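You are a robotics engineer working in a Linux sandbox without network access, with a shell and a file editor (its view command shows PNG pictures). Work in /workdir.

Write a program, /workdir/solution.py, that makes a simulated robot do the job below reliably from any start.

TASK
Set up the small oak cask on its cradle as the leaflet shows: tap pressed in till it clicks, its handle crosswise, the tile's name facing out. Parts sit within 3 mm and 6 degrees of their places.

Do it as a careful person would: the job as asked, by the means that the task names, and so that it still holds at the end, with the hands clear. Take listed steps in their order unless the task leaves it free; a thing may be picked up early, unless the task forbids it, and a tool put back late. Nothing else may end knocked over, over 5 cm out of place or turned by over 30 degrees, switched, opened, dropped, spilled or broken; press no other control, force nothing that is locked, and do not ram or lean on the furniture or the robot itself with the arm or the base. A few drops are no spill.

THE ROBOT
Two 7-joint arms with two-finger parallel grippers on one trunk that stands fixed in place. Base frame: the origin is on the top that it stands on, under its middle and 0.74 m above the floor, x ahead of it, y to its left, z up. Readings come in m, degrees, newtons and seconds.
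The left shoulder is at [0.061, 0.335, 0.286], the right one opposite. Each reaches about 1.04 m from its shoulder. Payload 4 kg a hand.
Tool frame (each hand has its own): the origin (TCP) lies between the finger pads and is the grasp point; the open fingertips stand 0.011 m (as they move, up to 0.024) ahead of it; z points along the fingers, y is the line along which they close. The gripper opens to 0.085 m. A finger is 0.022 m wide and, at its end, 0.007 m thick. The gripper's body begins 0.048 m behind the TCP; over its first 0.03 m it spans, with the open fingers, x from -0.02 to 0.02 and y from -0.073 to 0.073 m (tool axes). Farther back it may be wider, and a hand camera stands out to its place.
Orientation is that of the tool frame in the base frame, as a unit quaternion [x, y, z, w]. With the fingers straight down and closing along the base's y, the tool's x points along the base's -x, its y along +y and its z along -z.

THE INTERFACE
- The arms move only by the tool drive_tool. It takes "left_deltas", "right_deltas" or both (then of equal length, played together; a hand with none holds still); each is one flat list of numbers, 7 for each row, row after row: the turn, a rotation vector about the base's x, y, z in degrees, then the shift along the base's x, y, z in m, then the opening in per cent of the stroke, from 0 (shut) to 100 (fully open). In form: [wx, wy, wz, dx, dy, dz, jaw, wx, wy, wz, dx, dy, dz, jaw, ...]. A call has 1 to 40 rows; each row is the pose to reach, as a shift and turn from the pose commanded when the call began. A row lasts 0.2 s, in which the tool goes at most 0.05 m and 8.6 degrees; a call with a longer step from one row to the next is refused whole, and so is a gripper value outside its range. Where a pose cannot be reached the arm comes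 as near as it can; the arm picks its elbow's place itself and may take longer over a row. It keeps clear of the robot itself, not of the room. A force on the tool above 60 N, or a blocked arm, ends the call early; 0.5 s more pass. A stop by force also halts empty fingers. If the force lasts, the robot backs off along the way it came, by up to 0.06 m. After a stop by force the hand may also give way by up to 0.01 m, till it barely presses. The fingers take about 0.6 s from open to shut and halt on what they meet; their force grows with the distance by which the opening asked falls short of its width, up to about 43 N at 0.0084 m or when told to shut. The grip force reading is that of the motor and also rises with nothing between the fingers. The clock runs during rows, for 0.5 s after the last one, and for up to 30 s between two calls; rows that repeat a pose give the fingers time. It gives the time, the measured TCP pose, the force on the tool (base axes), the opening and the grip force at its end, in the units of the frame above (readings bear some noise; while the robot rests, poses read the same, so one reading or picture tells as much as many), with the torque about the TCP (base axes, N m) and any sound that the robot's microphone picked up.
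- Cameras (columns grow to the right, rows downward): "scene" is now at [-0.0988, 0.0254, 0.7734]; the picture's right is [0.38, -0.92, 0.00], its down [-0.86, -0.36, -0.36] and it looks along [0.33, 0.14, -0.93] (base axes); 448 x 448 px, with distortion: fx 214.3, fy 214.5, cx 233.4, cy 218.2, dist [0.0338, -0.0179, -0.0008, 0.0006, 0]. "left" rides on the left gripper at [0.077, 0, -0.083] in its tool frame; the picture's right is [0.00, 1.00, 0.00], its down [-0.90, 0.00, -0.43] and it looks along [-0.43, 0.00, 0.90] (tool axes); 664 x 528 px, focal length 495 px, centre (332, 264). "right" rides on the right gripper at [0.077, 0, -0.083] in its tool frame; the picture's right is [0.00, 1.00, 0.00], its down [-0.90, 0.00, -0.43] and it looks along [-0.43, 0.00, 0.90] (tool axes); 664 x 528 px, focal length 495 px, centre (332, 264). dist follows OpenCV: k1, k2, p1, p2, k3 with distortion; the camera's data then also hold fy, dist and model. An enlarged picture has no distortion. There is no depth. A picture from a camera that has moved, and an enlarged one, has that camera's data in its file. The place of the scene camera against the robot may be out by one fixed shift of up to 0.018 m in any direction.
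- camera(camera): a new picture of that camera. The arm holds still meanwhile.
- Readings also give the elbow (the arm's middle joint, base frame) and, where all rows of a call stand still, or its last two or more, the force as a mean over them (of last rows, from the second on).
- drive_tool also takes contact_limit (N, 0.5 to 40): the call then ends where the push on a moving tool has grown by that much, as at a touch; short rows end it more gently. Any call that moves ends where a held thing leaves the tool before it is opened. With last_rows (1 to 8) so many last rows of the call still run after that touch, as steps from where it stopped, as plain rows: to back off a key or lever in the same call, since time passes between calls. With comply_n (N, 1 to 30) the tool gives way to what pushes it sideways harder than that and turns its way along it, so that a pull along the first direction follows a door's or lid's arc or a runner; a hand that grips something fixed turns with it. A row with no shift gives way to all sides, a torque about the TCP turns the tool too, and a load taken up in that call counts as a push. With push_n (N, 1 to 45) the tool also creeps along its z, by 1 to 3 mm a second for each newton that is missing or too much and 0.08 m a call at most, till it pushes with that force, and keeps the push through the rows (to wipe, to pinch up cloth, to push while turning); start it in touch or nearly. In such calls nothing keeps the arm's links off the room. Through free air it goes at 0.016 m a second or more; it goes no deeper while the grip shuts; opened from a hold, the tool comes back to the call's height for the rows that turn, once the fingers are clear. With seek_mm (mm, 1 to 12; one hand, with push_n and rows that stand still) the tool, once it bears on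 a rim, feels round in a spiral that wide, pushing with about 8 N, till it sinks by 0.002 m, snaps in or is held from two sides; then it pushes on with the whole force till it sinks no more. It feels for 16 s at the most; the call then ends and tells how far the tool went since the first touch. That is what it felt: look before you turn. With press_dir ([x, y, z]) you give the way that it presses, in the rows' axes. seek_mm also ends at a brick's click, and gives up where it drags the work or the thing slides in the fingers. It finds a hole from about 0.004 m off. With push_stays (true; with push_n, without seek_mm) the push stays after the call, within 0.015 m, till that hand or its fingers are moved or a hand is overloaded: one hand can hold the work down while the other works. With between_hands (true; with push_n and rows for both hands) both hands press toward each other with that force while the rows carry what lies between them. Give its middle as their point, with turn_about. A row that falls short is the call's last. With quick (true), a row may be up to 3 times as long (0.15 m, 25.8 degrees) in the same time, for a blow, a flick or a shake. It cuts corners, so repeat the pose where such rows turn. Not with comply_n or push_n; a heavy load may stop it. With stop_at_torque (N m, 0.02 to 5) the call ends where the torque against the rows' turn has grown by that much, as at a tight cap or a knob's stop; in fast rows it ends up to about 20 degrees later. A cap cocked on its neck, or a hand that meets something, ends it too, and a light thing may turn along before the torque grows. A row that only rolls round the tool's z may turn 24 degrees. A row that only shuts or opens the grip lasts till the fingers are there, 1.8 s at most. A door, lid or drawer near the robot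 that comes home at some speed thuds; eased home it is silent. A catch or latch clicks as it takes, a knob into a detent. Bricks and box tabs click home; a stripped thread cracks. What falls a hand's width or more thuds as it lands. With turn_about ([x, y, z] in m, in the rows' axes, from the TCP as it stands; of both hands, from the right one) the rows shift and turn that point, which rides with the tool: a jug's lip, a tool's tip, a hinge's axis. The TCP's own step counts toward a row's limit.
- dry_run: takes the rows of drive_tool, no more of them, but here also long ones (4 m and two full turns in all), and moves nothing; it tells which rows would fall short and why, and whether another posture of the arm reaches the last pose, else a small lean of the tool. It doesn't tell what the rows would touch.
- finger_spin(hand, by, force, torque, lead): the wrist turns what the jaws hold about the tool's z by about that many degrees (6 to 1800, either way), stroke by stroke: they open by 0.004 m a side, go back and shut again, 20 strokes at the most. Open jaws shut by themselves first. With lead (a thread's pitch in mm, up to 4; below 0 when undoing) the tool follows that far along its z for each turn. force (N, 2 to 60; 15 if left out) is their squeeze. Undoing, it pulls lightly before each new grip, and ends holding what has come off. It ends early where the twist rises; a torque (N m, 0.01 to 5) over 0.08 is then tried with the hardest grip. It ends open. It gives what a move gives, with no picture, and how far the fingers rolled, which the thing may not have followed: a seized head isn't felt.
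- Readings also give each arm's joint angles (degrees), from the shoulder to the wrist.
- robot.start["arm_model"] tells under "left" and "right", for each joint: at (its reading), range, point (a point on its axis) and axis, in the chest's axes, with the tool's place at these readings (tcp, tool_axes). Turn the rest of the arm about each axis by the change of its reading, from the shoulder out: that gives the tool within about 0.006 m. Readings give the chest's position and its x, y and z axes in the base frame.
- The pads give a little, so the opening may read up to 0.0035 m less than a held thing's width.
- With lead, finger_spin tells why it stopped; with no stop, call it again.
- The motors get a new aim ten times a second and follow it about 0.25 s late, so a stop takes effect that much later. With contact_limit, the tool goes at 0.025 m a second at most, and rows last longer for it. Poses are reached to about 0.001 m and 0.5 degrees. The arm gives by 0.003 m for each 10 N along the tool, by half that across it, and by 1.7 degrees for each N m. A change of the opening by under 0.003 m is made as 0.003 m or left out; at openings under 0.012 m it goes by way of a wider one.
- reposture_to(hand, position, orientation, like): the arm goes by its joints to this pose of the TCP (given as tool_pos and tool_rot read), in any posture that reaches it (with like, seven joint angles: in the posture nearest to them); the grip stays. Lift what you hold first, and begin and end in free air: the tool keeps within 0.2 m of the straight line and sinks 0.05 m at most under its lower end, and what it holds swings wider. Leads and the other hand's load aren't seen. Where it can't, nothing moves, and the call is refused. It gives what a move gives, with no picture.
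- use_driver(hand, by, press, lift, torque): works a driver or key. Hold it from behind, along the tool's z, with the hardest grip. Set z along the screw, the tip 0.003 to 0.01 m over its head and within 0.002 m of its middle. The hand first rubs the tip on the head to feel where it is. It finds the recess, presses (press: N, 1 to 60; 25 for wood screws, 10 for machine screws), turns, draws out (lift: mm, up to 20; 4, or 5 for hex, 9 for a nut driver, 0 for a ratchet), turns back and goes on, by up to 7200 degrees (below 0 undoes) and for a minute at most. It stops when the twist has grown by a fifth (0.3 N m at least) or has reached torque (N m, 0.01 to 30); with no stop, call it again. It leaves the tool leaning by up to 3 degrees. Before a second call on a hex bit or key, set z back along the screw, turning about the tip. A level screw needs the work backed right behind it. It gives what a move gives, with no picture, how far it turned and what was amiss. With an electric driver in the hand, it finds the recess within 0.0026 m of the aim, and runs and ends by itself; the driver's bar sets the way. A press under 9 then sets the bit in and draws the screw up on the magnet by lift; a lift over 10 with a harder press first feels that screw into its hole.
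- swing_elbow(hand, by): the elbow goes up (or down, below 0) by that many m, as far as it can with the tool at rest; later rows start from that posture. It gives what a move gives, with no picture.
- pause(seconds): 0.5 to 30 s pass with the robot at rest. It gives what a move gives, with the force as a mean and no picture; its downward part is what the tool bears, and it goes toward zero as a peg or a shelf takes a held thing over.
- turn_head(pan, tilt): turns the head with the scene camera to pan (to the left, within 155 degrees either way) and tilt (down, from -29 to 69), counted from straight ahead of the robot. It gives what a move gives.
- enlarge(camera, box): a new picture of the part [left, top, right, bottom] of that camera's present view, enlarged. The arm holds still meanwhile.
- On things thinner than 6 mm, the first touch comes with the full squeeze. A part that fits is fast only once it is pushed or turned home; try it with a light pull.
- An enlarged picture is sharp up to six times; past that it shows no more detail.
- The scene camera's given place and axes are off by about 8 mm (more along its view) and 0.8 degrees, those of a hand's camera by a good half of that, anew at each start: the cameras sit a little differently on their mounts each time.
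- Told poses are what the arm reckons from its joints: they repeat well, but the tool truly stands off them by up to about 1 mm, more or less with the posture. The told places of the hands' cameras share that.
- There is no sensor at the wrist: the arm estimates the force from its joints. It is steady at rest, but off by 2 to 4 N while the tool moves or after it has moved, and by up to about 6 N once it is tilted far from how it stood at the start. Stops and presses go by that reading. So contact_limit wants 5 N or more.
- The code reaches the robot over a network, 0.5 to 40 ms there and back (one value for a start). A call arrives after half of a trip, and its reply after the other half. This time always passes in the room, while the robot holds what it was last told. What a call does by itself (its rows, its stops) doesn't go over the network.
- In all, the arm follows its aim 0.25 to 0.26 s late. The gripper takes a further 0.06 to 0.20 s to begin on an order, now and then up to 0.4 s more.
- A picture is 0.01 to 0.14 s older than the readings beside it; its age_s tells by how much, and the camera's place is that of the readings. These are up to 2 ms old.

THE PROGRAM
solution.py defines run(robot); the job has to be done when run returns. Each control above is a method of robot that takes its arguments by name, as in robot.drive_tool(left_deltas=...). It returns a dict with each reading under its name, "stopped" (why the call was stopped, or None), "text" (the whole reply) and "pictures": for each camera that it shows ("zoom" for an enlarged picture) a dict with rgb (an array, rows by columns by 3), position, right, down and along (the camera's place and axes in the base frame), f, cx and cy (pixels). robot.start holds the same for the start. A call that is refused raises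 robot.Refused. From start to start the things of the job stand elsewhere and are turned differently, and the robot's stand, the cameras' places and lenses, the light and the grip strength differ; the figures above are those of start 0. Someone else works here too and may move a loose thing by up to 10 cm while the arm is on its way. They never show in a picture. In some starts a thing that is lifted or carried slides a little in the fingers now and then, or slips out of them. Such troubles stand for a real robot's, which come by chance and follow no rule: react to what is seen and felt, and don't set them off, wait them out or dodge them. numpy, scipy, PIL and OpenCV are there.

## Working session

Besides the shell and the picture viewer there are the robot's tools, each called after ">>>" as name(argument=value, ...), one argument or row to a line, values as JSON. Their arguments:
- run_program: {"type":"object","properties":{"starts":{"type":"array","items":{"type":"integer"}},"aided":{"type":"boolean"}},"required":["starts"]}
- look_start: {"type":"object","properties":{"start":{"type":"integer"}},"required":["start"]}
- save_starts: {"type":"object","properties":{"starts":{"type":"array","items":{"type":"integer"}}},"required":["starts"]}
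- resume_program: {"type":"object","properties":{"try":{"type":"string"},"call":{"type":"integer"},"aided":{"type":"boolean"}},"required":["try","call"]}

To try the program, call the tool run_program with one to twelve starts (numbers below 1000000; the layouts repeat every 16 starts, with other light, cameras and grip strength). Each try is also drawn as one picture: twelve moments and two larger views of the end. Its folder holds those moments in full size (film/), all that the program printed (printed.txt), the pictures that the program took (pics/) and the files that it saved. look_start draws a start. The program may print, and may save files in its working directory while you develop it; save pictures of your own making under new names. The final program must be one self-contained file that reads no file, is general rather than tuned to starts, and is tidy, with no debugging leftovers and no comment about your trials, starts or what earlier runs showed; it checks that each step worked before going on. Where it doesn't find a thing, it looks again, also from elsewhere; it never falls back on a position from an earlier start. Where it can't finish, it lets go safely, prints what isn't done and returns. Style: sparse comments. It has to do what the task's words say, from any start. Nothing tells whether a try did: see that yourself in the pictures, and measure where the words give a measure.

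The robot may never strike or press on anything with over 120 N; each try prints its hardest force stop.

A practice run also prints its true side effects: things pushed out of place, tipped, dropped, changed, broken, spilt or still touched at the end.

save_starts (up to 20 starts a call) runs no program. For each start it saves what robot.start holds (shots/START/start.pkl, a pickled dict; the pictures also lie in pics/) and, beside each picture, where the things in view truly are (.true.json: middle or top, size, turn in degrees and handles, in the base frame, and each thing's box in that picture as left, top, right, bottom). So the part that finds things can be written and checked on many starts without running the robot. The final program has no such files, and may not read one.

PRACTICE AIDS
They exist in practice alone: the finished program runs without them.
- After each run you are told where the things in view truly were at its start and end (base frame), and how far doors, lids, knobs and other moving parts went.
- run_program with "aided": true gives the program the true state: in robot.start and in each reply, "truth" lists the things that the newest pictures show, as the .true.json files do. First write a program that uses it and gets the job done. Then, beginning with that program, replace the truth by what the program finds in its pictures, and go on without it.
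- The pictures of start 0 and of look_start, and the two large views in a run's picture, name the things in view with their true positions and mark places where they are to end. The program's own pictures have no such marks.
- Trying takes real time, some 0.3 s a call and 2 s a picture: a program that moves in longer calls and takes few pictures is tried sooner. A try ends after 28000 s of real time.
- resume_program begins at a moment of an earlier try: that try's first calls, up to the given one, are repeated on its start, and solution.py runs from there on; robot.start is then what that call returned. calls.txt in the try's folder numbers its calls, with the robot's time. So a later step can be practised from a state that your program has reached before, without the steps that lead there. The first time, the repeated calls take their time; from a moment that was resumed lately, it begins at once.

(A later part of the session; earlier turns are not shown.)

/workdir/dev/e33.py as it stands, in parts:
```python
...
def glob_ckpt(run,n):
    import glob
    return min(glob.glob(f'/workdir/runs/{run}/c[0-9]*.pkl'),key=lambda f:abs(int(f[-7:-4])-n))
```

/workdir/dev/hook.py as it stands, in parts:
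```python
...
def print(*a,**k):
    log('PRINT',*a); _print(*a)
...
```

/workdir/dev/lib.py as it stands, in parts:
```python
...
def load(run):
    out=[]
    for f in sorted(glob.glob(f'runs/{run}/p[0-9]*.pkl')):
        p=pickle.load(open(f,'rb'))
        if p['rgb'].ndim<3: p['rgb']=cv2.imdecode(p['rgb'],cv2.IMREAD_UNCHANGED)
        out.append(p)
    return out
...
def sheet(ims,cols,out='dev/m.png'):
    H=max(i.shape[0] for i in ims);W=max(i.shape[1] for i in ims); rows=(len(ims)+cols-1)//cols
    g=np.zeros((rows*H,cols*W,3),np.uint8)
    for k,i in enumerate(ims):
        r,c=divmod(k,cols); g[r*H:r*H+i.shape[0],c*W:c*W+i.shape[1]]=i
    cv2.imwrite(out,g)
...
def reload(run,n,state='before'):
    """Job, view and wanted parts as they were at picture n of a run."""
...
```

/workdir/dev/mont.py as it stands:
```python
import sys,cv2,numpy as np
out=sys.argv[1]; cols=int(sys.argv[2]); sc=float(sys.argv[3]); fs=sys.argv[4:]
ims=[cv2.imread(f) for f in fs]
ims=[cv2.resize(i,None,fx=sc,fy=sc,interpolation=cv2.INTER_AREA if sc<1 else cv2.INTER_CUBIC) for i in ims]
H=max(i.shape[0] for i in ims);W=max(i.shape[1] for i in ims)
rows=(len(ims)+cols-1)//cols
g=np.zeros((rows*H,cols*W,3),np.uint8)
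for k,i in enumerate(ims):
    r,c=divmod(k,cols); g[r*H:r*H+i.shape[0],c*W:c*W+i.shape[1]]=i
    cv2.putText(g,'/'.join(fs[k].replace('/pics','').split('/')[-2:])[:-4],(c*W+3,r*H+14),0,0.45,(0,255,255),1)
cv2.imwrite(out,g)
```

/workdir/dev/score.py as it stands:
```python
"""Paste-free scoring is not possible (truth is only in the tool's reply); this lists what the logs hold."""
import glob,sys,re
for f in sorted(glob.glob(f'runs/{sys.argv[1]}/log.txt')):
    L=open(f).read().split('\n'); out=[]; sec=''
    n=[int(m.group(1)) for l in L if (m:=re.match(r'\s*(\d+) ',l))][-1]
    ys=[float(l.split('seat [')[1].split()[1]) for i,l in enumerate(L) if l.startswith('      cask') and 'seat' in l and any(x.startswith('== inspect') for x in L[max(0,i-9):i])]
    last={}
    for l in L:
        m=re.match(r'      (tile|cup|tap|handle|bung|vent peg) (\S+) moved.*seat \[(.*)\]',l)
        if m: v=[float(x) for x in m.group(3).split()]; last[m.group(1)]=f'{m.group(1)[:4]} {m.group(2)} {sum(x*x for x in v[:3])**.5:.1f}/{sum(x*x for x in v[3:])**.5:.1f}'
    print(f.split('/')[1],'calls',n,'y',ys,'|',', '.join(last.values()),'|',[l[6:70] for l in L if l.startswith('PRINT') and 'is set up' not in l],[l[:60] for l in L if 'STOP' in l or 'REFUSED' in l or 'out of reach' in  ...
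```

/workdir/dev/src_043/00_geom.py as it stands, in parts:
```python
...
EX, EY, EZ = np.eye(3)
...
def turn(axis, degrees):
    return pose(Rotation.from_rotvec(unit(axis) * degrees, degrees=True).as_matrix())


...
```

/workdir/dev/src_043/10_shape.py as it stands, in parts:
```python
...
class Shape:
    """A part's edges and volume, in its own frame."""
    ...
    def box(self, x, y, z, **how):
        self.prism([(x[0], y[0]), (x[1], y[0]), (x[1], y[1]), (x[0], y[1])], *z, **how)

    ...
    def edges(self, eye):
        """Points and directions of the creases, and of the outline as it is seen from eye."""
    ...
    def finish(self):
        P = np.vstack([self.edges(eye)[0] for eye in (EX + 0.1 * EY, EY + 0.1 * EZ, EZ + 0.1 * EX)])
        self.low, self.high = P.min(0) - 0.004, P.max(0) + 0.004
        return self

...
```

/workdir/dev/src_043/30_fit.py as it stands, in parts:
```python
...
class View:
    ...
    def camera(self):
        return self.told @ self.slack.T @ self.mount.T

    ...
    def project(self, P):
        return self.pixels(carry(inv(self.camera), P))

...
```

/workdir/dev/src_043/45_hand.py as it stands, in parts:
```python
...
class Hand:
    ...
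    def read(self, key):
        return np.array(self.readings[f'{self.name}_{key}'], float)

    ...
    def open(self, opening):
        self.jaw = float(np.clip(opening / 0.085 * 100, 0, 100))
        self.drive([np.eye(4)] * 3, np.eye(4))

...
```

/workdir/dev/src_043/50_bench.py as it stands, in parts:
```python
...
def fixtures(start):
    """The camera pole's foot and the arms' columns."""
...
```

```bash
cd /workdir && python3 dev/score.py '043*' | cut -c1-330; grep -n "== fit_part vent" runs/043_start169/log.txt; awk '/== fit_part vent/{f=1} f' runs/043_start169/log.txt | cut -c1-200 | head -120
```

```text
043_start164 calls 219 y [-0.42, -0.37] | tile 0.80 0.4/0.5, cup 0.96 0.2/0.4, tap 0.93 0.5/1.6, hand 0.84 0.4/1.1, bung 0.86 0.2/1.2, vent 0.93 0.2/0.5 | [] []
043_start165 calls 219 y [0.12, 0.04] | tile 0.77 0.7/1.0, cup 0.94 0.5/0.2, tap 0.92 0.5/1.5, hand 0.80 0.6/1.5, bung 0.84 0.1/0.8, vent 0.80 0.2/0.3 | [] []
043_start166 calls 224 y [-0.58, -0.49] | tile 0.76 0.2/0.9, cup 0.96 0.8/0.4, tap 0.91 0.4/1.9, hand 0.92 0.5/1.4, bung 0.91 0.4/0.7, vent 0.87 0.2/0.6 | ['Trying again: the cup is not where it was expected.'] []
043_start167 calls 216 y [-0.01, -0.02] | tile 0.88 0.4/0.7, cup 0.95 0.7/0.2, tap 0.92 0.6/2.8, hand 0.85 0.5/1.1, bung 0.90 0.2/0.6, vent 0.83 0.2/0.6 | [] []
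043_start168 calls 214 y [-1.27, -1.05] | tile 0.75 0.3/0.2, cup 0.96 0.7/0.2, tap 0.81 0.3/1.6, hand 0.85 0.4/1.5, bung 0.85 0.1/0.9, vent 0.93 0.3/0.5 | [] []
043_start169 calls 230 y [-0.23] | tile 0.99 0.9/0.2, cup 0.94 0.8/0.4, tap 0.91 0.2/0.3, hand 0.91 1.1/0.7, bung 0.95 1.2/0.2, vent 0.55 0.1/0.2 | ['Trying again: the vent peg is not where it was expected.', 'Trying again: the vent peg is not where it was expected.', 'Trying again: the vent peg is not where it was expected.', '
043_start170 calls 243 y [-0.53] | tile 0.72 0.2/0.7, cup 0.93 0.2/0.4, tap 0.76 0.3/2.1, hand 0.88 0.4/1.7, bung 0.82 0.3/0.5, vent 0.85 0.2/0.3 | ['Trying again: the cask slid in the pinch.'] []
043_start171 calls 245 y [-4.36, -2.45, -0.36, -0.58] | tile 0.77 0.3/0.6, cup 0.97 0.6/0.5, tap 0.89 0.6/2.5, hand 0.83 0.5/1.4, bung 0.84 0.4/1.0, vent 0.89 0.2/0.5 | [] []
043_start172 calls 219 y [0.05, 0.02] | tile 0.74 0.3/0.8, cup 0.95 0.6/0.4, tap 0.87 0.4/2.3, hand 0.91 0.3/1.1, bung 0.86 0.3/0.5, vent 0.91 0.2/0.2 | [] []
043_start173 calls 218 y [-0.66, -0.72] | tile 0.94 0.3/0.2, cup 0.93 0.7/0.3, tap 0.94 0.3/1.9, hand 0.83 0.2/1.1, bung 0.82 0.2/0.7, vent 0.78 0.1/0.3 | [] []
043_start174 calls 218 y [-0.7, -0.76] | tile 0.76 0.3/0.2, cup 0.92 0.7/0.4, tap 0.92 0.4/1.9, hand 0.83 0.2/1.4, bung 0.82 0.2/0.5, vent 0.85 0.3/0.3 | [] []
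043_start175 calls 219 y [1.15, 1.05] | tile 0.73 0.1/0.7, cup 0.94 0.7/0.5, tap 0.89 0.5/2.5, hand 0.83 0.4/1.7, bung 0.85 0.3/0.6, vent 0.81 0.2/0.3 | [] []
302:== fit_part vent peg 182
340:== fit_part vent peg 197
362:== fit_part vent peg 206
388:== fit_part vent peg 218
== fit_part vent peg 182
  183 drive l [286.3 119.8 290.8] F [1.3, -0.1, -2.1] [-0.1, -0.5, 0.4] w 47.4 g 0.1 J [  4   4 -41 107   2  70  45]   
  184 repos l [360.  639.5 300.1] F [1.5, -1.0, -0.8] [-0.1, -0.5, 0.4] w 47.4 g 0.0 J [-44  17   3  87  -1  76  17]   
== take vent peg 184
== plan vent peg 184
   plan: side 176.0 -180.0 lean 0.0 roll 0.0
  185 repos r [118.1 -24.5 290.1] F [1.4, -1.0, -0.8] [-0.3, -1.0, 1.0] w 75.1 g 0.0 J [ 68   2 -12 108   1  70  96]   
  186 drive r [118.  -24.3 108. ] F [1.5, -1.0, -0.8] [-0.3, -0.4, 1.5] w 75.1 g 0.0 J [ 70  20 -11 127   7  33  90]   
187 see r slack [-0.03  0.12 -0.31 -0.07 -0.02 -0.01]
      tile holder 0.76 moved [ 0.74 -0.67 -0.    0.01 -0.    0.11] 
      vent peg 0.78 moved [ 1.05 -0.52  0.06  0.03  0.15  0.11] seat [0.31 0.07 0.06 0.02 0.15 0.  ]
  188 drive r [118.7 -23.8  91.6] F [1.4, -1.0, -0.8] [-0.3, 0.4, 0.8] w 33.3 g 0.0 J [ 70  23 -11 128   8  30  89]   
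  189 drive r [118.8 -23.8  57.2] F [1.4, -1.0, -0.8] [0.1, 0.1, 0.5] w 33.3 g 0.0 J [ 72  28  -9 130  10  22  86]   
190 see r slack [0. 0. 0. 0. 0. 0.]
      tile holder 0.28 moved [0. 0. 0. 0. 0. 0.] 
      vent peg 0.05 moved [-0.31 -0.07 -0.06 -0.02 -0.15 -0.  ] seat [0. 0. 0. 0. 0. 0.]
!! TROUBLE in take the vent peg is not where it was expected
!! TROUBLE in fit_part the vent peg is not where it was expected
PRINT Trying again: the vent peg is not where it was expected.
== recover  190
  191 drive r [118.4 -24.1 289.3] F [1.5, -1.0, -0.8] [0.5, -0.4, 0.4] w 33.3 g 0.1 J [ 65   3 -15 107   1  70  96]   
  192 repos r [ 400.4 -250.6  299.8] F [1.4, -1.1, -0.9] [-1.3, 0.9, 0.0] w 33.3 g 0.0 J [ 17   6   5 101  -1  72  18]   
== find_again vent peg 192
  193 repos r [106.8 -55.4 311.6] F [1.4, -1.1, -0.8] [0.7, 0.6, 0.9] w 33.3 g 0.0 J [ 86 -21  -2 127   9  50 -22]   
194 see r slack [ 0.03 -0.01 -0.11 -0.01  0.01 -0.  ]
      tile holder 0.99 moved [-0.08  0.73 -0.   -0.   -0.   -0.05] 
194 see r slack [ 0.   -0.   -0.11 -0.01  0.   -0.  ]
      tile holder 0.99 moved [-0.01  0.08 -0.   -0.   -0.   -0.01] 
      vent peg 0.55 moved [ 0.01  0.12 -0.01 -0.15  0.03 -0.01] seat [ 0.01  0.05 -0.01 -0.15  0.03 -0.  ]
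  195 repos r [107.4   8.  311.8] F [1.5, -1.0, -0.8] [0.5, -0.3, 0.2] w 33.3 g 0.1 J [ 102   22   18   84    4   98 -153]   
196 see r slack [ 0.01  0.   -0.19  0.01  0.01  0.  ]
      tile holder 1.00 moved [ 0.05 -0.23 -0.    0.   -0.   -0.06] 
196 see r slack [ 0.    0.   -0.19  0.01  0.01  0.  ]
      tile holder 1.00 moved [-0.01 -0.03 -0.    0.   -0.    0.01] 
      vent peg 0.55 moved [ 0.04  0.05  0.01 -0.2   0.13  0.01] seat [ 0.05  0.08  0.01 -0.2   0.13  0.  ]
196 see r slack [ 0.01  0.   -0.01  0.    0.01 -0.  ]
      vent peg 0.69 moved [ 0.31  0.1  -0.    0.   -0.    0.  ] 
  197 repos r [ 399.5 -250.2  299.9] F [1.4, -1.0, -0.8] [-0.7, -0.3, 0.9] w 33.3 g 0.1 J [ 16   7   3 101   0  73  17]   
== fit_part vent peg 197
== take vent peg 197
== plan vent peg 197
   plan: side 90.0 90.0 lean 0.0 roll 0.0
  198 repos r [ 21.7  98.  290. ] F [1.5, -1.0, -0.9] [-0.3, -0.4, 1.1] w 33.3 g 0.2 J [94 18 -1 88  0 74 -5]   
  199 drive r [22.4 98.2 94.7] F [1.4, -1.0, -0.9] [-0.6, 0.9, 0.2] w 33.3 g 0.1 J [ 94  32  -1 107   1  41  -5]   
200 see r slack [0. 0. 0. 0. 0. 0.]
      vent peg 0.29 moved [0. 0. 0. 0. 0. 0.] 
!! TROUBLE in take the vent peg is not where it was expected
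!! TROUBLE in fit_part the vent peg is not where it was expected
PRINT Trying again: the vent peg is not where it was expected.
== recover  200
  201 drive r [ 22.2  98.1 289.8] F [1.5, -1.1, -0.8] [-0.6, 0.1, 0.5] w 33.3 g 0.0 J [93 18 -3 89  1 74 -6]   
  202 repos r [ 400.3 -250.1  300.2] F [1.5, -1.1, -0.8] [-0.2, 0.2, 0.2] w 33.3 g 0.1 J [ 17   7   4 101  -1  72  18]   
== find_again vent peg 202
  203 repos r [ 11.9 121.1 311.8] F [1.5, -1.1, -0.9] [0.6, -0.3, 0.9] w 33.3 g 0.1 J [ 100   40    3   53    4  112 -167]   
  204 drive r [ 10.1 130.3 311.7] F [1.6, -1.1, -0.8] [-0.9, -1.4, 0.3] w 33.3 g 0.0 J [ 100   41    3   50    4  113 -167]   
205 see r slack [-0.11  0.28  0.   -0.08 -0.03 -0.  ]
      vent peg 0.75 moved [-0.32 -7.67  0.    0.   -0.    0.  ] 
205 see r slack [ 0.03 -0.23  0.07  0.07  0.01 -0.01]
      vent peg 0.75 moved [-1.33  5.75  0.   -0.   -0.   -0.  ] 
  206 repos r [ 400.1 -250.3  300.1] F [1.6, -1.0, -0.9] [0.1, 0.1, 0.3] w 33.3 g 0.0 J [ 16   7   4 101   0  73  17]   
== fit_part vent peg 206
== take vent peg 206
== plan vent peg 206
   plan: side 120.0 120.0 lean 0.0 roll 0.0
  207 repos r [ 21.4  90.1 289.8] F [1.5, -1.1, -0.9] [0.0, -0.4, -0.3] w 33.3 g 0.0 J [93 17 -3 90  1 74 24]   
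  208 drive r [21.6 90.4 94.6] F [1.6, -1.0, -0.9] [-1.0, 0.2, 1.7] w 33.3 g 0.1 J [ 94  31  -2 109   2  40  23]   
209 see r slack [-0.16  0.47 -0.02 -0.05 -0.02 -0.  ]
      vent peg 0.49 moved [-1.71 10.99 -0.   -0.   -0.   -0.  ] 
  210 drive r [ 20.3 101.9  79.1] F [1.6, -1.1, -0.9] [-0.3, 0.1, 1.1] w 33.3 g 0.1 J [ 93  34  -2 107   2  39  23]   
  211 drive r [ 20.8 101.8  44.3] F [1.6, -1.1, -0.9] [0.5, 0.7, 1.5] w 33.3 g 0.4 J [ 94  38  -2 108   2  33  23]   
212 see r slack [0. 0. 0. 0. 0. 0.]
      vent peg 0.22 moved [0. 0. 0. 0. 0. 0.] 
!! TROUBLE in take the vent peg is not where it was expected
!! TROUBLE in fit_part the vent peg is not where it was expected
PRINT Trying again: the vent peg is not where it was expected.
== recover  212
  213 drive r [ 20.9 101.5 289.9] F [1.6, -1.1, -0.9] [-1.9, 0.0, 0.6] w 33.3 g 0.1 J [92 18 -4 88  1 74 24]   
  214 repos r [ 399.8 -250.6  300.3] F [1.5, -1.1, -1.0] [-0.3, 0.0, 0.0] w 33.3 g 0.1 J [ 15   7   2 101   0  72  17]   
== find_again vent peg 214
  215 repos r [ 10.2 121.  311.7] F [1.5, -1.1, -0.9] [-0.2, 0.6, 0.1] w 33.3 g 0.2 J [ 100   40    2   53    4  112 -168]   
  216 drive r [  8.2 133.3 311.7] F [1.5, -1.2, -0.9] [-0.4, -0.8, -0.4] w 33.3 g 0.1 J [ 100   42    2   49    4  114 -167]   
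217 see r slack [0. 0. 0. 0. 0. 0.]
      vent peg 0.30 moved [0. 0. 0. 0. 0. 0.] 
217 see r slack [ 0.02 -0.    0.01 -0.   -0.   -0.  ]
      vent peg 0.78 moved [ 0.34  0.24  0.   -0.    0.    0.  ] 
  218 repos r [ 400.1 -250.2  300. ] F [1.5, -1.2, -0.9] [-0.2, -0.6, 0.0] w 33.3 g 0.0 J [ 15   7   2 101   0  72  18]   
== fit_part vent peg 218
== take vent peg 218
== plan vent peg 218
   plan: side -0.0 0.0 lean 0.0 roll 0.0
  219 repos r [-74.6 230.3 289.4] F [1.4, -1.2, -0.9] [0.3, -0.3, 0.9] w 33.3 g 0.0 J [ 103   39    0   54    0   87 -103]   
  220 drive r [-73.9 231.   95.9] F [1.5, -1.2, -0.9] [1.7, -1.4, 2.3] w 33.3 g 0.0 J [ 102   47   -2   74    2   58 -105]   
221 see r slack [-0.23 -0.28 -0.11  0.04 -0.02  0.  ]
      vent peg 0.62 moved [-7.51 -5.71 -0.    0.    0.   -0.  ] 
  222 drive r [-81.5 225.2  80.9] F [1.5, -1.2, -0.9] [1.8, 0.7, 3.4] w 33.3 g 0.6 J [ 102   48   -4   76    3   55 -107]   
  223 drive r [-80.9 225.3  46.7] F [1.5, -1.1, -0.9] [1.2, -0.9, 3.2] w 33.3 g 0.6 J [ 101   51   -5   77    5   52 -108]   
224 see r slack [0. 0. 0. 0. 0. 0.]
      vent peg 0.07 moved [0. 0. 0. 0. 0. 0.] 
!! TROUBLE in take the vent peg is not where it was expected
!! TROUBLE in fit_part the vent peg is not where it was expected
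PRINT Trying again: the vent peg is not where it was expected.
== recover  224
  225 drive r [-80.8 225.4 289.8] F [1.6, -1.2, -0.9] [-0.5, 0.2, 1.1] w 33.3 g 0.1 J [ 102   38   -6   55    4   87 -106]   
  226 repos r [ 400.3 -249.9  300. ] F [1.5, -1.2, -0.9] [0.5, -0.1, 0.7] w 33.3 g 0.0 J [ 13   7   1 101   0  72  18]   
== find_again vent peg 226
REFUSED reposture_to right it found no way there; nothing moved
  227 repos r [ 400.3 -249.8  299.9] F [1.5, -1.2, -0.9] [0.5, -0.2, 0.7] w 33.3 g 0.0 J [ 13   7   1 101   0  72  17]   
REFUSED reposture_to right it found no way there; nothing moved
REFUSED reposture_to right it found no way there; nothing moved
REFUSED reposture_to right it found no way there; nothing moved
  228 repos r [ 399.9 -250.   380.2] F [1.5, -1.2, -0.9] [0.0, -0.3, -0.7] w 33.3 g 0.2 J [13  5  1 88  0 87 17]   
REFUSED reposture_to right it found no way there; nothing moved
  229 drive r [-61.  152.5 315. ] F [1.5, -1.2, -0.8] [1.0, -1.2, 0.6] w 33.3 g 0.1 J [  96   40  -46   63   44  104 -132]   right hand out of reach, approached as far as the arm can: row 20 (row 20: 
!! TROUBLE in find_again the right hand was stopped on its way
!! TROUBLE in recover the right hand was stopped on its way
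PRINT Gave up, since the right hand was stopped on its way. Not done: the vent peg, the last check.
  230 repos r [ 400.3 -250.2  299.9] F [1.5, -1.2, -0.9] [-0.5, -0.7, -0.2] w 33.3 g 0.2 J [ 12   7   0 101   0  72  17]   
```

```bash
cd /workdir && python3 dev/mont.py dev/m.png 3 0.75 runs/043_start169/v187.jpg runs/043_start169/v190.jpg runs/043_start169/v194.jpg runs/043_start169/v196.jpg runs/043_start169/v200.jpg runs/043_start169/v205.jpg; ls runs/043_start169 | head -5; ls runs/043_start169/film
```

```text
c018.pkl
c027.pkl
c037.pkl
c046.pkl
c055.pkl
00_0s.png
01_35s.png
02_58s.png
03_87s.png
04_114s.png
05_142s.png
06_188s.png
07_221s.png
08_284s.png
09_357s.png
10_427s.png
11_515s.png
```

View /workdir/dev/m.png

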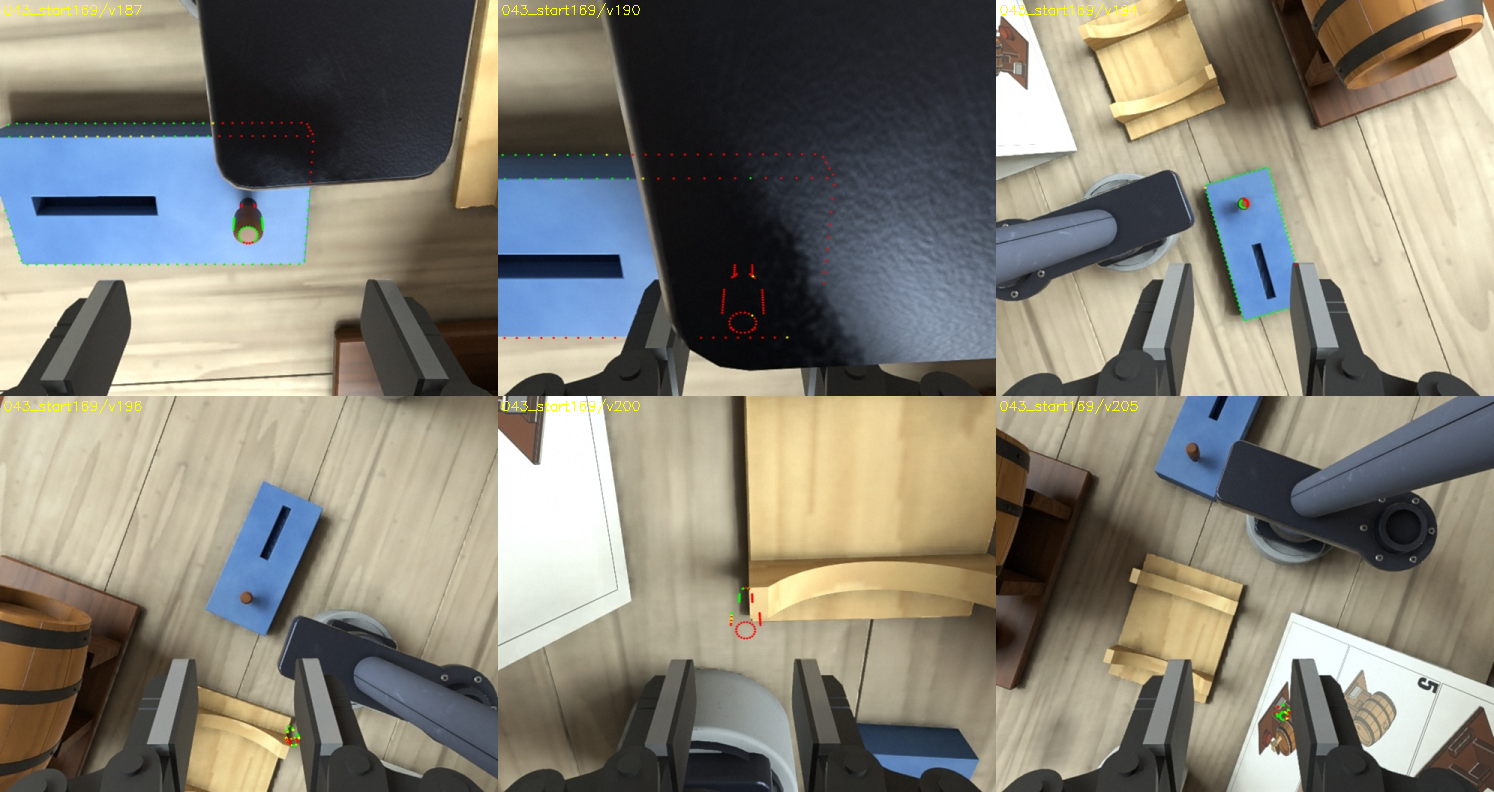

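```bash
cd /workdir && cat dev/lib.py | head -60; cat dev/t44.py | head -30; python3 - <<'EOF'
import pickle
for s in (164,165,169,173):
    c=pickle.load(open(f'runs/043_start{s}/c018.pkl','rb')) if 1 else 0
    print(s,c['readings'].get('head pan, tilt'),c['readings'].get('chest position'))
EOF
cat runs/043_start169/pics/000_scene.json 2>/dev/null | head -30; ls runs/043_start169/pics | head
```

```text
import pickle,glob,json,os,sys,time
exec(''.join(open(f).read() for f in sorted(glob.glob('src/*.py'))))
np.set_printoptions(precision=2,suppress=True,linewidth=200)
NAMES=dict(cradle='cask cradle',cask='small oak cask',tap='wooden tap',handle='tap handle',bung='cask bung',peg='vent peg',tile='name tile',cup='drip cup',tap_holder='tap holder',tile_holder='tile holder')
def truthpose(name,t):
    x,y,z=t['centre']; yaw=t['yaw']
    if name=='cradle': return flat(x,y,yaw-90)@shift(-0.0203,-0.0325,0)
    if name=='cask': return flat(x,y,yaw-180,z)
    if name=='tap': return flat(x,y,yaw+90,0.0365)@shift(-0.0285,0,0)
    if name.endswith('holder'): return flat(x,y,yaw)
    return flat(x,y,yaw,t['foot_top_z'][0])
SH=dict(cradle=cradle_shape(),cask=cask_shape(),tap=tap_shape(),handle=handle_shape(),bung=bung_shape(),peg=peg_shape(),tile=tile_shape(),cup=cup_shape(),tap_holder=holder_shape(210),tile_holder=holder_shape(150))
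def load(run):
    out=[]
    for f in sorted(glob.glob(f'runs/{run}/p[0-9]*.pkl')):
        p=pickle.load(open(f,'rb'))
        if p['rgb'].ndim<3: p['rgb']=cv2.imdecode(p['rgb'],cv2.IMREAD_UNCHANGED)
        out.append(p)
    return out
def draw(view,bodies,sc=1):
    im=cv2.resize(view.rgb,None,fx=sc,fy=sc,interpolation=cv2.INTER_CUBIC)[...,::-1].copy()
    for b in bodies:
        P,uv,n,_=view.outline(b,[o for o in bodies])
        if len(uv)==0: continue
        off,cl=view.edges_near(uv,n,3)
        for q,o,c in zip(uv,off,cl):
            col=(0,255,0) if abs(o)<0.7 and c>0.1 else (0,255,255) if abs(o)<1.3 and c>.1 else (0,0,255)
            cv2.circle(im,tuple(np.round(((q+0.5)*sc-0.5)*16).astype(int)),16,col,-1,cv2.LINE_AA,4)
    return im
def sheet(ims,cols,out='dev/m.png'):
    H=max(i.shape[0] for i in ims);W=max(i.shape[1] for i in ims); rows=(len(ims)+cols-1)//cols
    g=np.zeros((rows*H,cols*W,3),np.uint8)
    for k,i in enumerate(ims):
        r,c=divmod(k,cols); g[r*H:r*H+i.shape[0],c*W:c*W+i.shape[1]]=i
    cv2.imwrite(out,g)
def vec(T):
    v=untwist(T); return np.r_[v[:3]*1e3,np.degrees(v[3:])]
def reload(run,n,state='before'):
    """Job, view and wanted parts as they were at picture n of a run."""
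    p=pickle.load(open(f'runs/{run}/p{n:03d}.pkl','rb')); s=pickle.load(open(f'runs/{run}/s{n:03d}.pkl','rb'))
    p['rgb']=cv2.imdecode(p['rgb'],cv2.IMREAD_UNCHANGED)
    class R: pass
    r=R(); r.start=pickle.load(open('shots/0/start.pkl','rb')); j=Job(r); by={q.name:q for q in (*j.parts,j.left,j.right)}
    for h in (j.left,j.right):
        T,h.bias=s['told'][h.name]
        j.readings[h.name+'_tool_pos']=T[:3,3]; j.readings[h.name+'_tool_rot']=Rotation.from_matrix(T[:3,:3]).as_quat()
    h=by[p['hand']]; j.readings[h.name+'_grip_width']=p['width']; h.mount.T=s['mount']
    for q in j.parts:
        if q.name not in s[state]: continue
        d=s[state][q.name]
        for k in('T','prior','sigma'): setattr(q,k,d[k])
        q.parent=d['parent'] and by[d['parent']]
    v=View(p,h)
    if state=='after': v.slack.T=s['slack']
    return j,v,[by[w] for w in s['wanted']]
def shots(pattern):
    for f in sorted(glob.glob(f'runs/{pattern}/s[0-9]*.pkl')):
        s=pickle.load(open(f,'rb'))
        if 'before' in s: yield f.split('/')[1],int(f[-7:-4]),s
exec(open('dev/lib.py').read())
import itertools
from multiprocessing import Pool
def one(a):
    run,name,n,last=a
    j,v,w=reload(run,n); p=[q for q in j.parts if q.name==name][0]; T0=p.T
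    ref=pickle.load(open(f'runs/{run}/s{last:03d}.pkl','rb'))['after'][name]['T']
    s=follow_slide(v,p,j.parts)
    return run,name,n,s,vec(inv(T0)@ref),vec(inv(ref)@p.T)
jobs=[]
for run,g in itertools.groupby(shots(sys.argv[1]),key=lambda a:a[0]):
    by={}
    for _,n,s in g:
        for name in s['wanted']:
            if name!='cask' and s['before'][name]['parent'] in('left','right'): by.setdefault(name,[]).append(n)
    jobs+=[(run,k,ns[0],ns[-1]) for k,ns in by.items()]
res=Pool(4).map(one,jobs)
pickle.dump(res,open(sys.argv[2],'wb'))
for name in sorted({r[1] for r in res}):
    R=[r for r in res if r[1]==name]; e=np.array([np.linalg.norm(r[5][:3]) for r in R]); sc=np.array([r[3] for r in R])
    print(name,len(R),'slid',sum(np.linalg.norm(r[4][:3])>2.5 for r in R),'score min/5%%/med %.2f %.2f %.2f'%tuple(np.percentile(sc,[0,5,50])),'err med/95%% %.2f %.2f'%tuple(np.percentile(e,[50,95])))
    for r in R:
        if np.linalg.norm(r[5][:3])>1.5 or np.linalg.norm(r[5][3:])>3: print('   ',r[0],r[2],'%.2f'%r[3],'ref',r[4].round(1),'err',r[5].round(1))
{"position": [-0.0976, 0.022, 0.7734], "right": [0.3331, -0.9429, 0.0], "down": [-0.8788, -0.3104, -0.3624], "along": [0.3417, 0.1207, -0.932], "f": 220.8, "cx": 233.4, "cy": 218.2, "fy": 220.9, "dist": [0.0338, -0.0179, -0.0008, 0.0006, 0], "model": "radial", "age_s": 0.028}000_left.json
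000_left.png
000_right.json
000_right.png
000_scene.json
000_scene.png
003_left.json
003_left.png
005_left.json
005_left.pngTraceback (most recent call last):
  File "<stdin>", line 3, in <module>
FileNotFoundError: [Errno 2] No such file or directory: 'runs/043_start164/c018.pkl'
```

```bash
cd /workdir && cat > dev/t46.py <<'EOF'
exec(open('dev/lib.py').read())
run='043_start169'
c=pickle.load(open(sorted(glob.glob(f'runs/{run}/c[0-9]*.pkl'))[0],'rb'))['readings']
print({k:c[k] for k in c if 'head' in k or 'chest' in k})
fx=fixtures(c)
ims=[]
for n in (187,190,194,196,205):
    j,v,w=reload(run,n,'after')
    im=v.rgb[...,::-1].copy()
    P,D=fx.shape.edges(v.camera[:3,3]); 
    s=Shape(2); s.box((-100, 78), (-30, 30), (78, 96), at=turn(EZ, c['head pan, tilt'][0])); s.finish()
    P=s.edges(v.camera[:3,3])[0]
    for q in v.project(P):
        if np.abs(q).max()<3000: cv2.circle(im,tuple(np.round(q).astype(int)),1,(0,255,0),-1)
    ims.append(cv2.resize(im,None,fx=.75,fy=.75,interpolation=cv2.INTER_AREA))
sheet(ims,3)
for f in sorted(glob.glob('runs/043*/pics/000_scene.json')):
    d=json.load(open(f)); print(f[5:18],d['position'],np.degrees(np.arctan2(d['along'][1],d['along'][0])).round(1))
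EOF
python3 dev/t46.py
```

```text
{'chest position': [-0.0001, -0.0001, 0.2859], 'chest axes': [[1.0, 0.0, 0.0], [0.0, 1.0, 0.0], [0.0, 0.0, 1.0]], 'head pan, tilt': [19.5, 68.8]}
043_start164/ [0.5829, 0.2773, 1.0187] -178.3
043_start165/ [1.158, 0.9568, 0.4431] -137.8
043_start166/ [-0.0917, 0.02, 0.7768] 16.4
043_start167/ [0.4178, -0.4659, 0.6454] 102.2
043_start168/ [1.2995, -1.2284, 1.4327] 126.3
043_start169/ [-0.0976, 0.022, 0.7734] 19.5
043_start170/ [0.9855, 0.9659, 0.7823] -131.0
043_start171/ [0.9019, 0.8301, 0.3695] -139.2
043_start172/ [0.2948, 0.8569, 0.7342] -94.9
043_start173/ [0.6995, -1.1617, 0.9952] 107.4
043_start174/ [0.5686, 0.1737, 1.4016] 176.7
043_start175/ [0.8043, 0.8642, 0.3831] -132.5
```

View /workdir/dev/m.png

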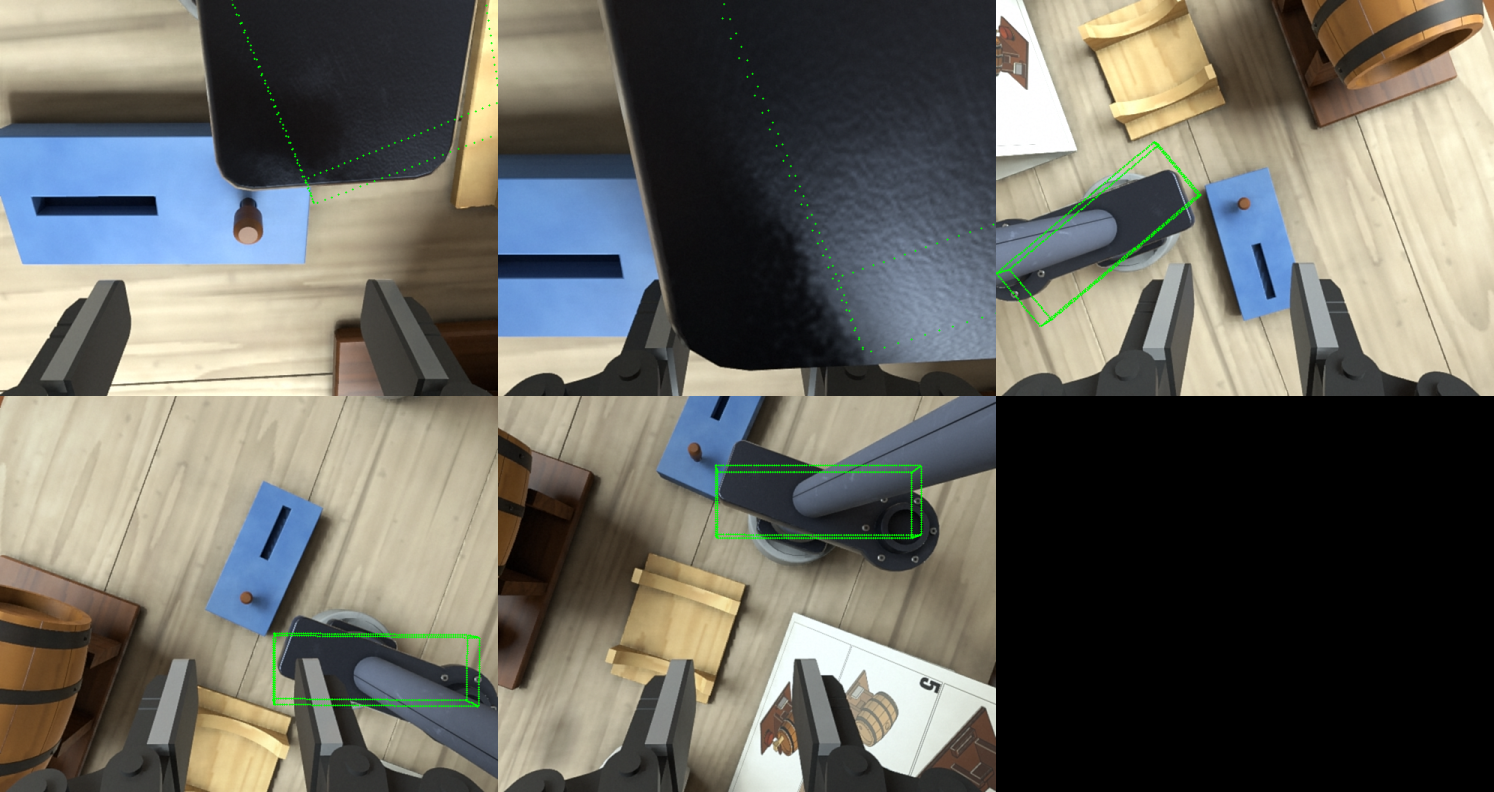

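```bash
cd /workdir && cat > dev/t47.py <<'EOF'
exec(open('dev/lib.py').read())
s=Shape(3); s.box((-100, 78), (-30, 30), (78, 96)); s.finish()
ims=[]
for f in sorted(glob.glob('runs/043_start1*'))+sorted(glob.glob('runs/039_start1*'))[:4]:
    run=f[5:]
    c=pickle.load(open(sorted(glob.glob(f'runs/{run}/c[0-9]*.pkl'))[0],'rb'))['readings']
    best=None
    for p in load(run)[:8]:
        if p['hand']!='right': continue
        R=np.column_stack([p[k] for k in('right','down','along')]); Q=(s.edges(EZ)[0]-p['position'])@R
        uv=p['f']*Q[:,:2]/Q[:,2:]+[p['cx'],p['cy']]
        k=((uv>0)&(uv<[664,400])).all(1).mean()*(Q[:,2].min()>0)
        if best is None or k>best[0]: best=k,p,uv
    _,p,uv=best; im=p['rgb'][...,2::-1].copy()
    for q in uv: cv2.circle(im,tuple(np.round(q).astype(int)),1,(0,255,0),-1)
    m=np.clip(uv.mean(0),[170,130],[664-170,528-130]).astype(int)
    im=im[m[1]-130:m[1]+130,m[0]-170:m[0]+170].copy()
    cv2.putText(im,f"{run[-3:]} {c.get('head pan, tilt')}",(3,15),0,.5,(0,0,255),1); ims.append(im)
sheet(ims,4)
EOF
python3 dev/t47.py
```

```text
(no output)
```

View /workdir/dev/m.png

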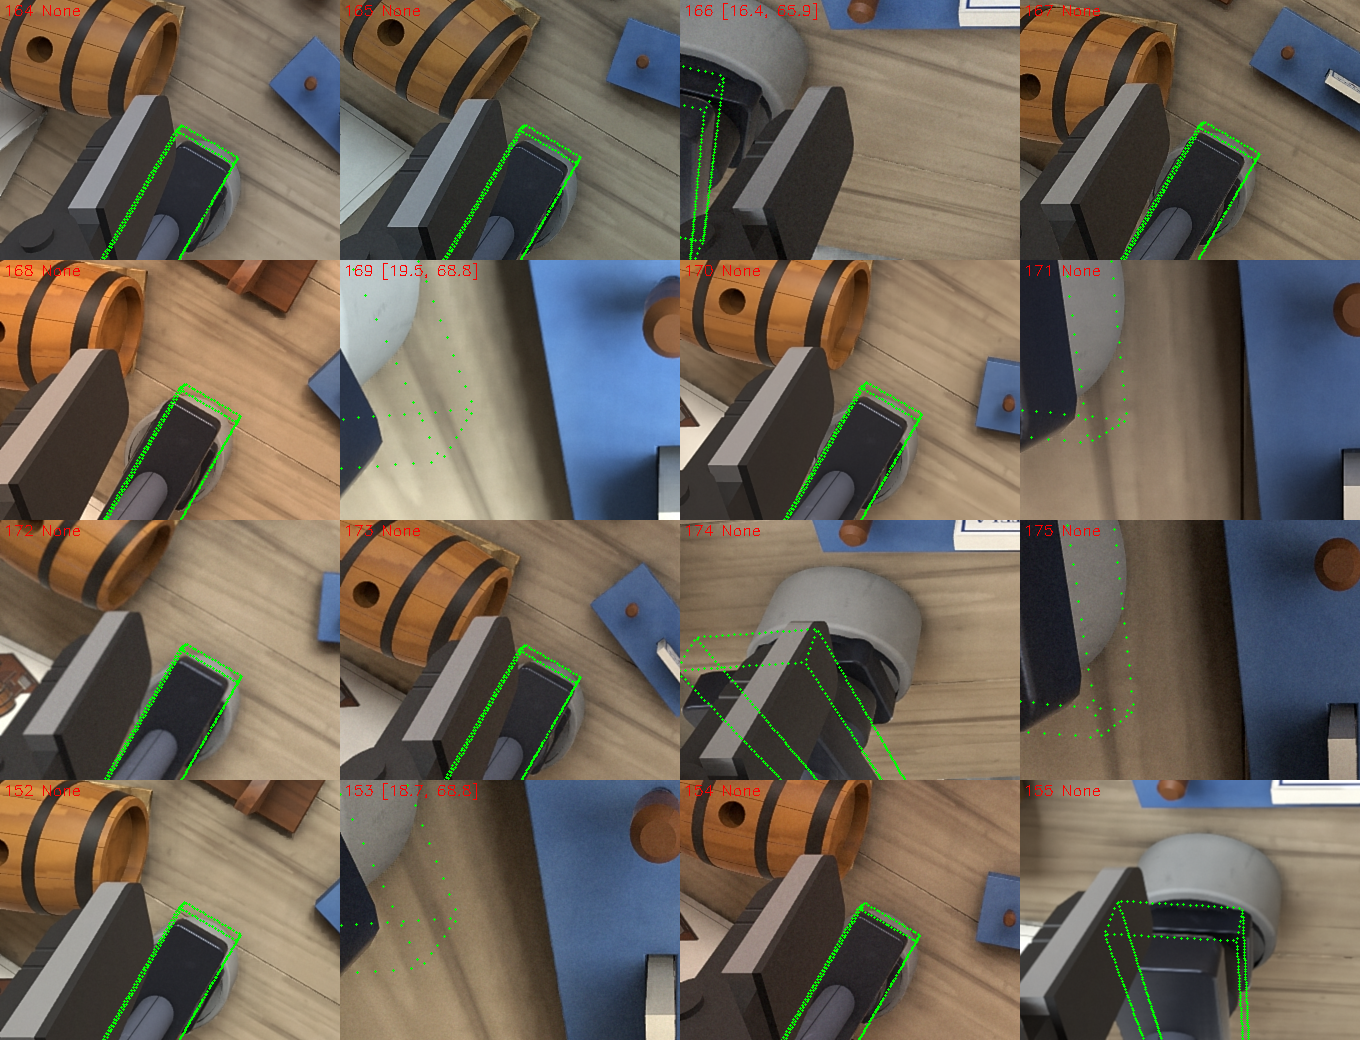

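```bash
cd /workdir && cat > dev/t47.py <<'EOF'
exec(open('dev/lib.py').read())
s=Shape(3); s.box((-100, 78), (-30, 30), (78, 96)); s.finish()
ims=[]
for f in sorted(glob.glob('runs/0[34][0-9]_start*'))[::-1]:
    run=f[5:]
    cs=sorted(glob.glob(f'runs/{run}/c0[0-9]*.pkl'))
    if not cs or int(cs[0][-7:-4])>30: continue
    c=pickle.load(open(cs[0],'rb'))['readings']
    if 'head pan, tilt' not in c: continue
    p=[p for p in load(run)[:8] if p['hand']=='right'][1]
    R=np.column_stack([p[k] for k in('right','down','along')]); Q=(s.edges(EZ)[0]-p['position'])@R
    uv=p['f']*Q[:,:2]/Q[:,2:]+[p['cx'],p['cy']]
    im=p['rgb'][...,2::-1].copy()
    for q in uv: cv2.circle(im,tuple(np.round(q).astype(int)),1,(0,255,0),-1)
    m=np.clip(uv.mean(0),[170,130],[664-170,528-130]).astype(int)
    im=im[m[1]-130:m[1]+130,m[0]-170:m[0]+170].copy()
    cv2.putText(im,f"{run[9:]} {c.get('head pan, tilt')}",(3,15),0,.5,(0,0,255),1); ims.append(im)
    if len(ims)==12: break
sheet(ims,4)
EOF
python3 dev/t47.py
```

```text
(no output)
```

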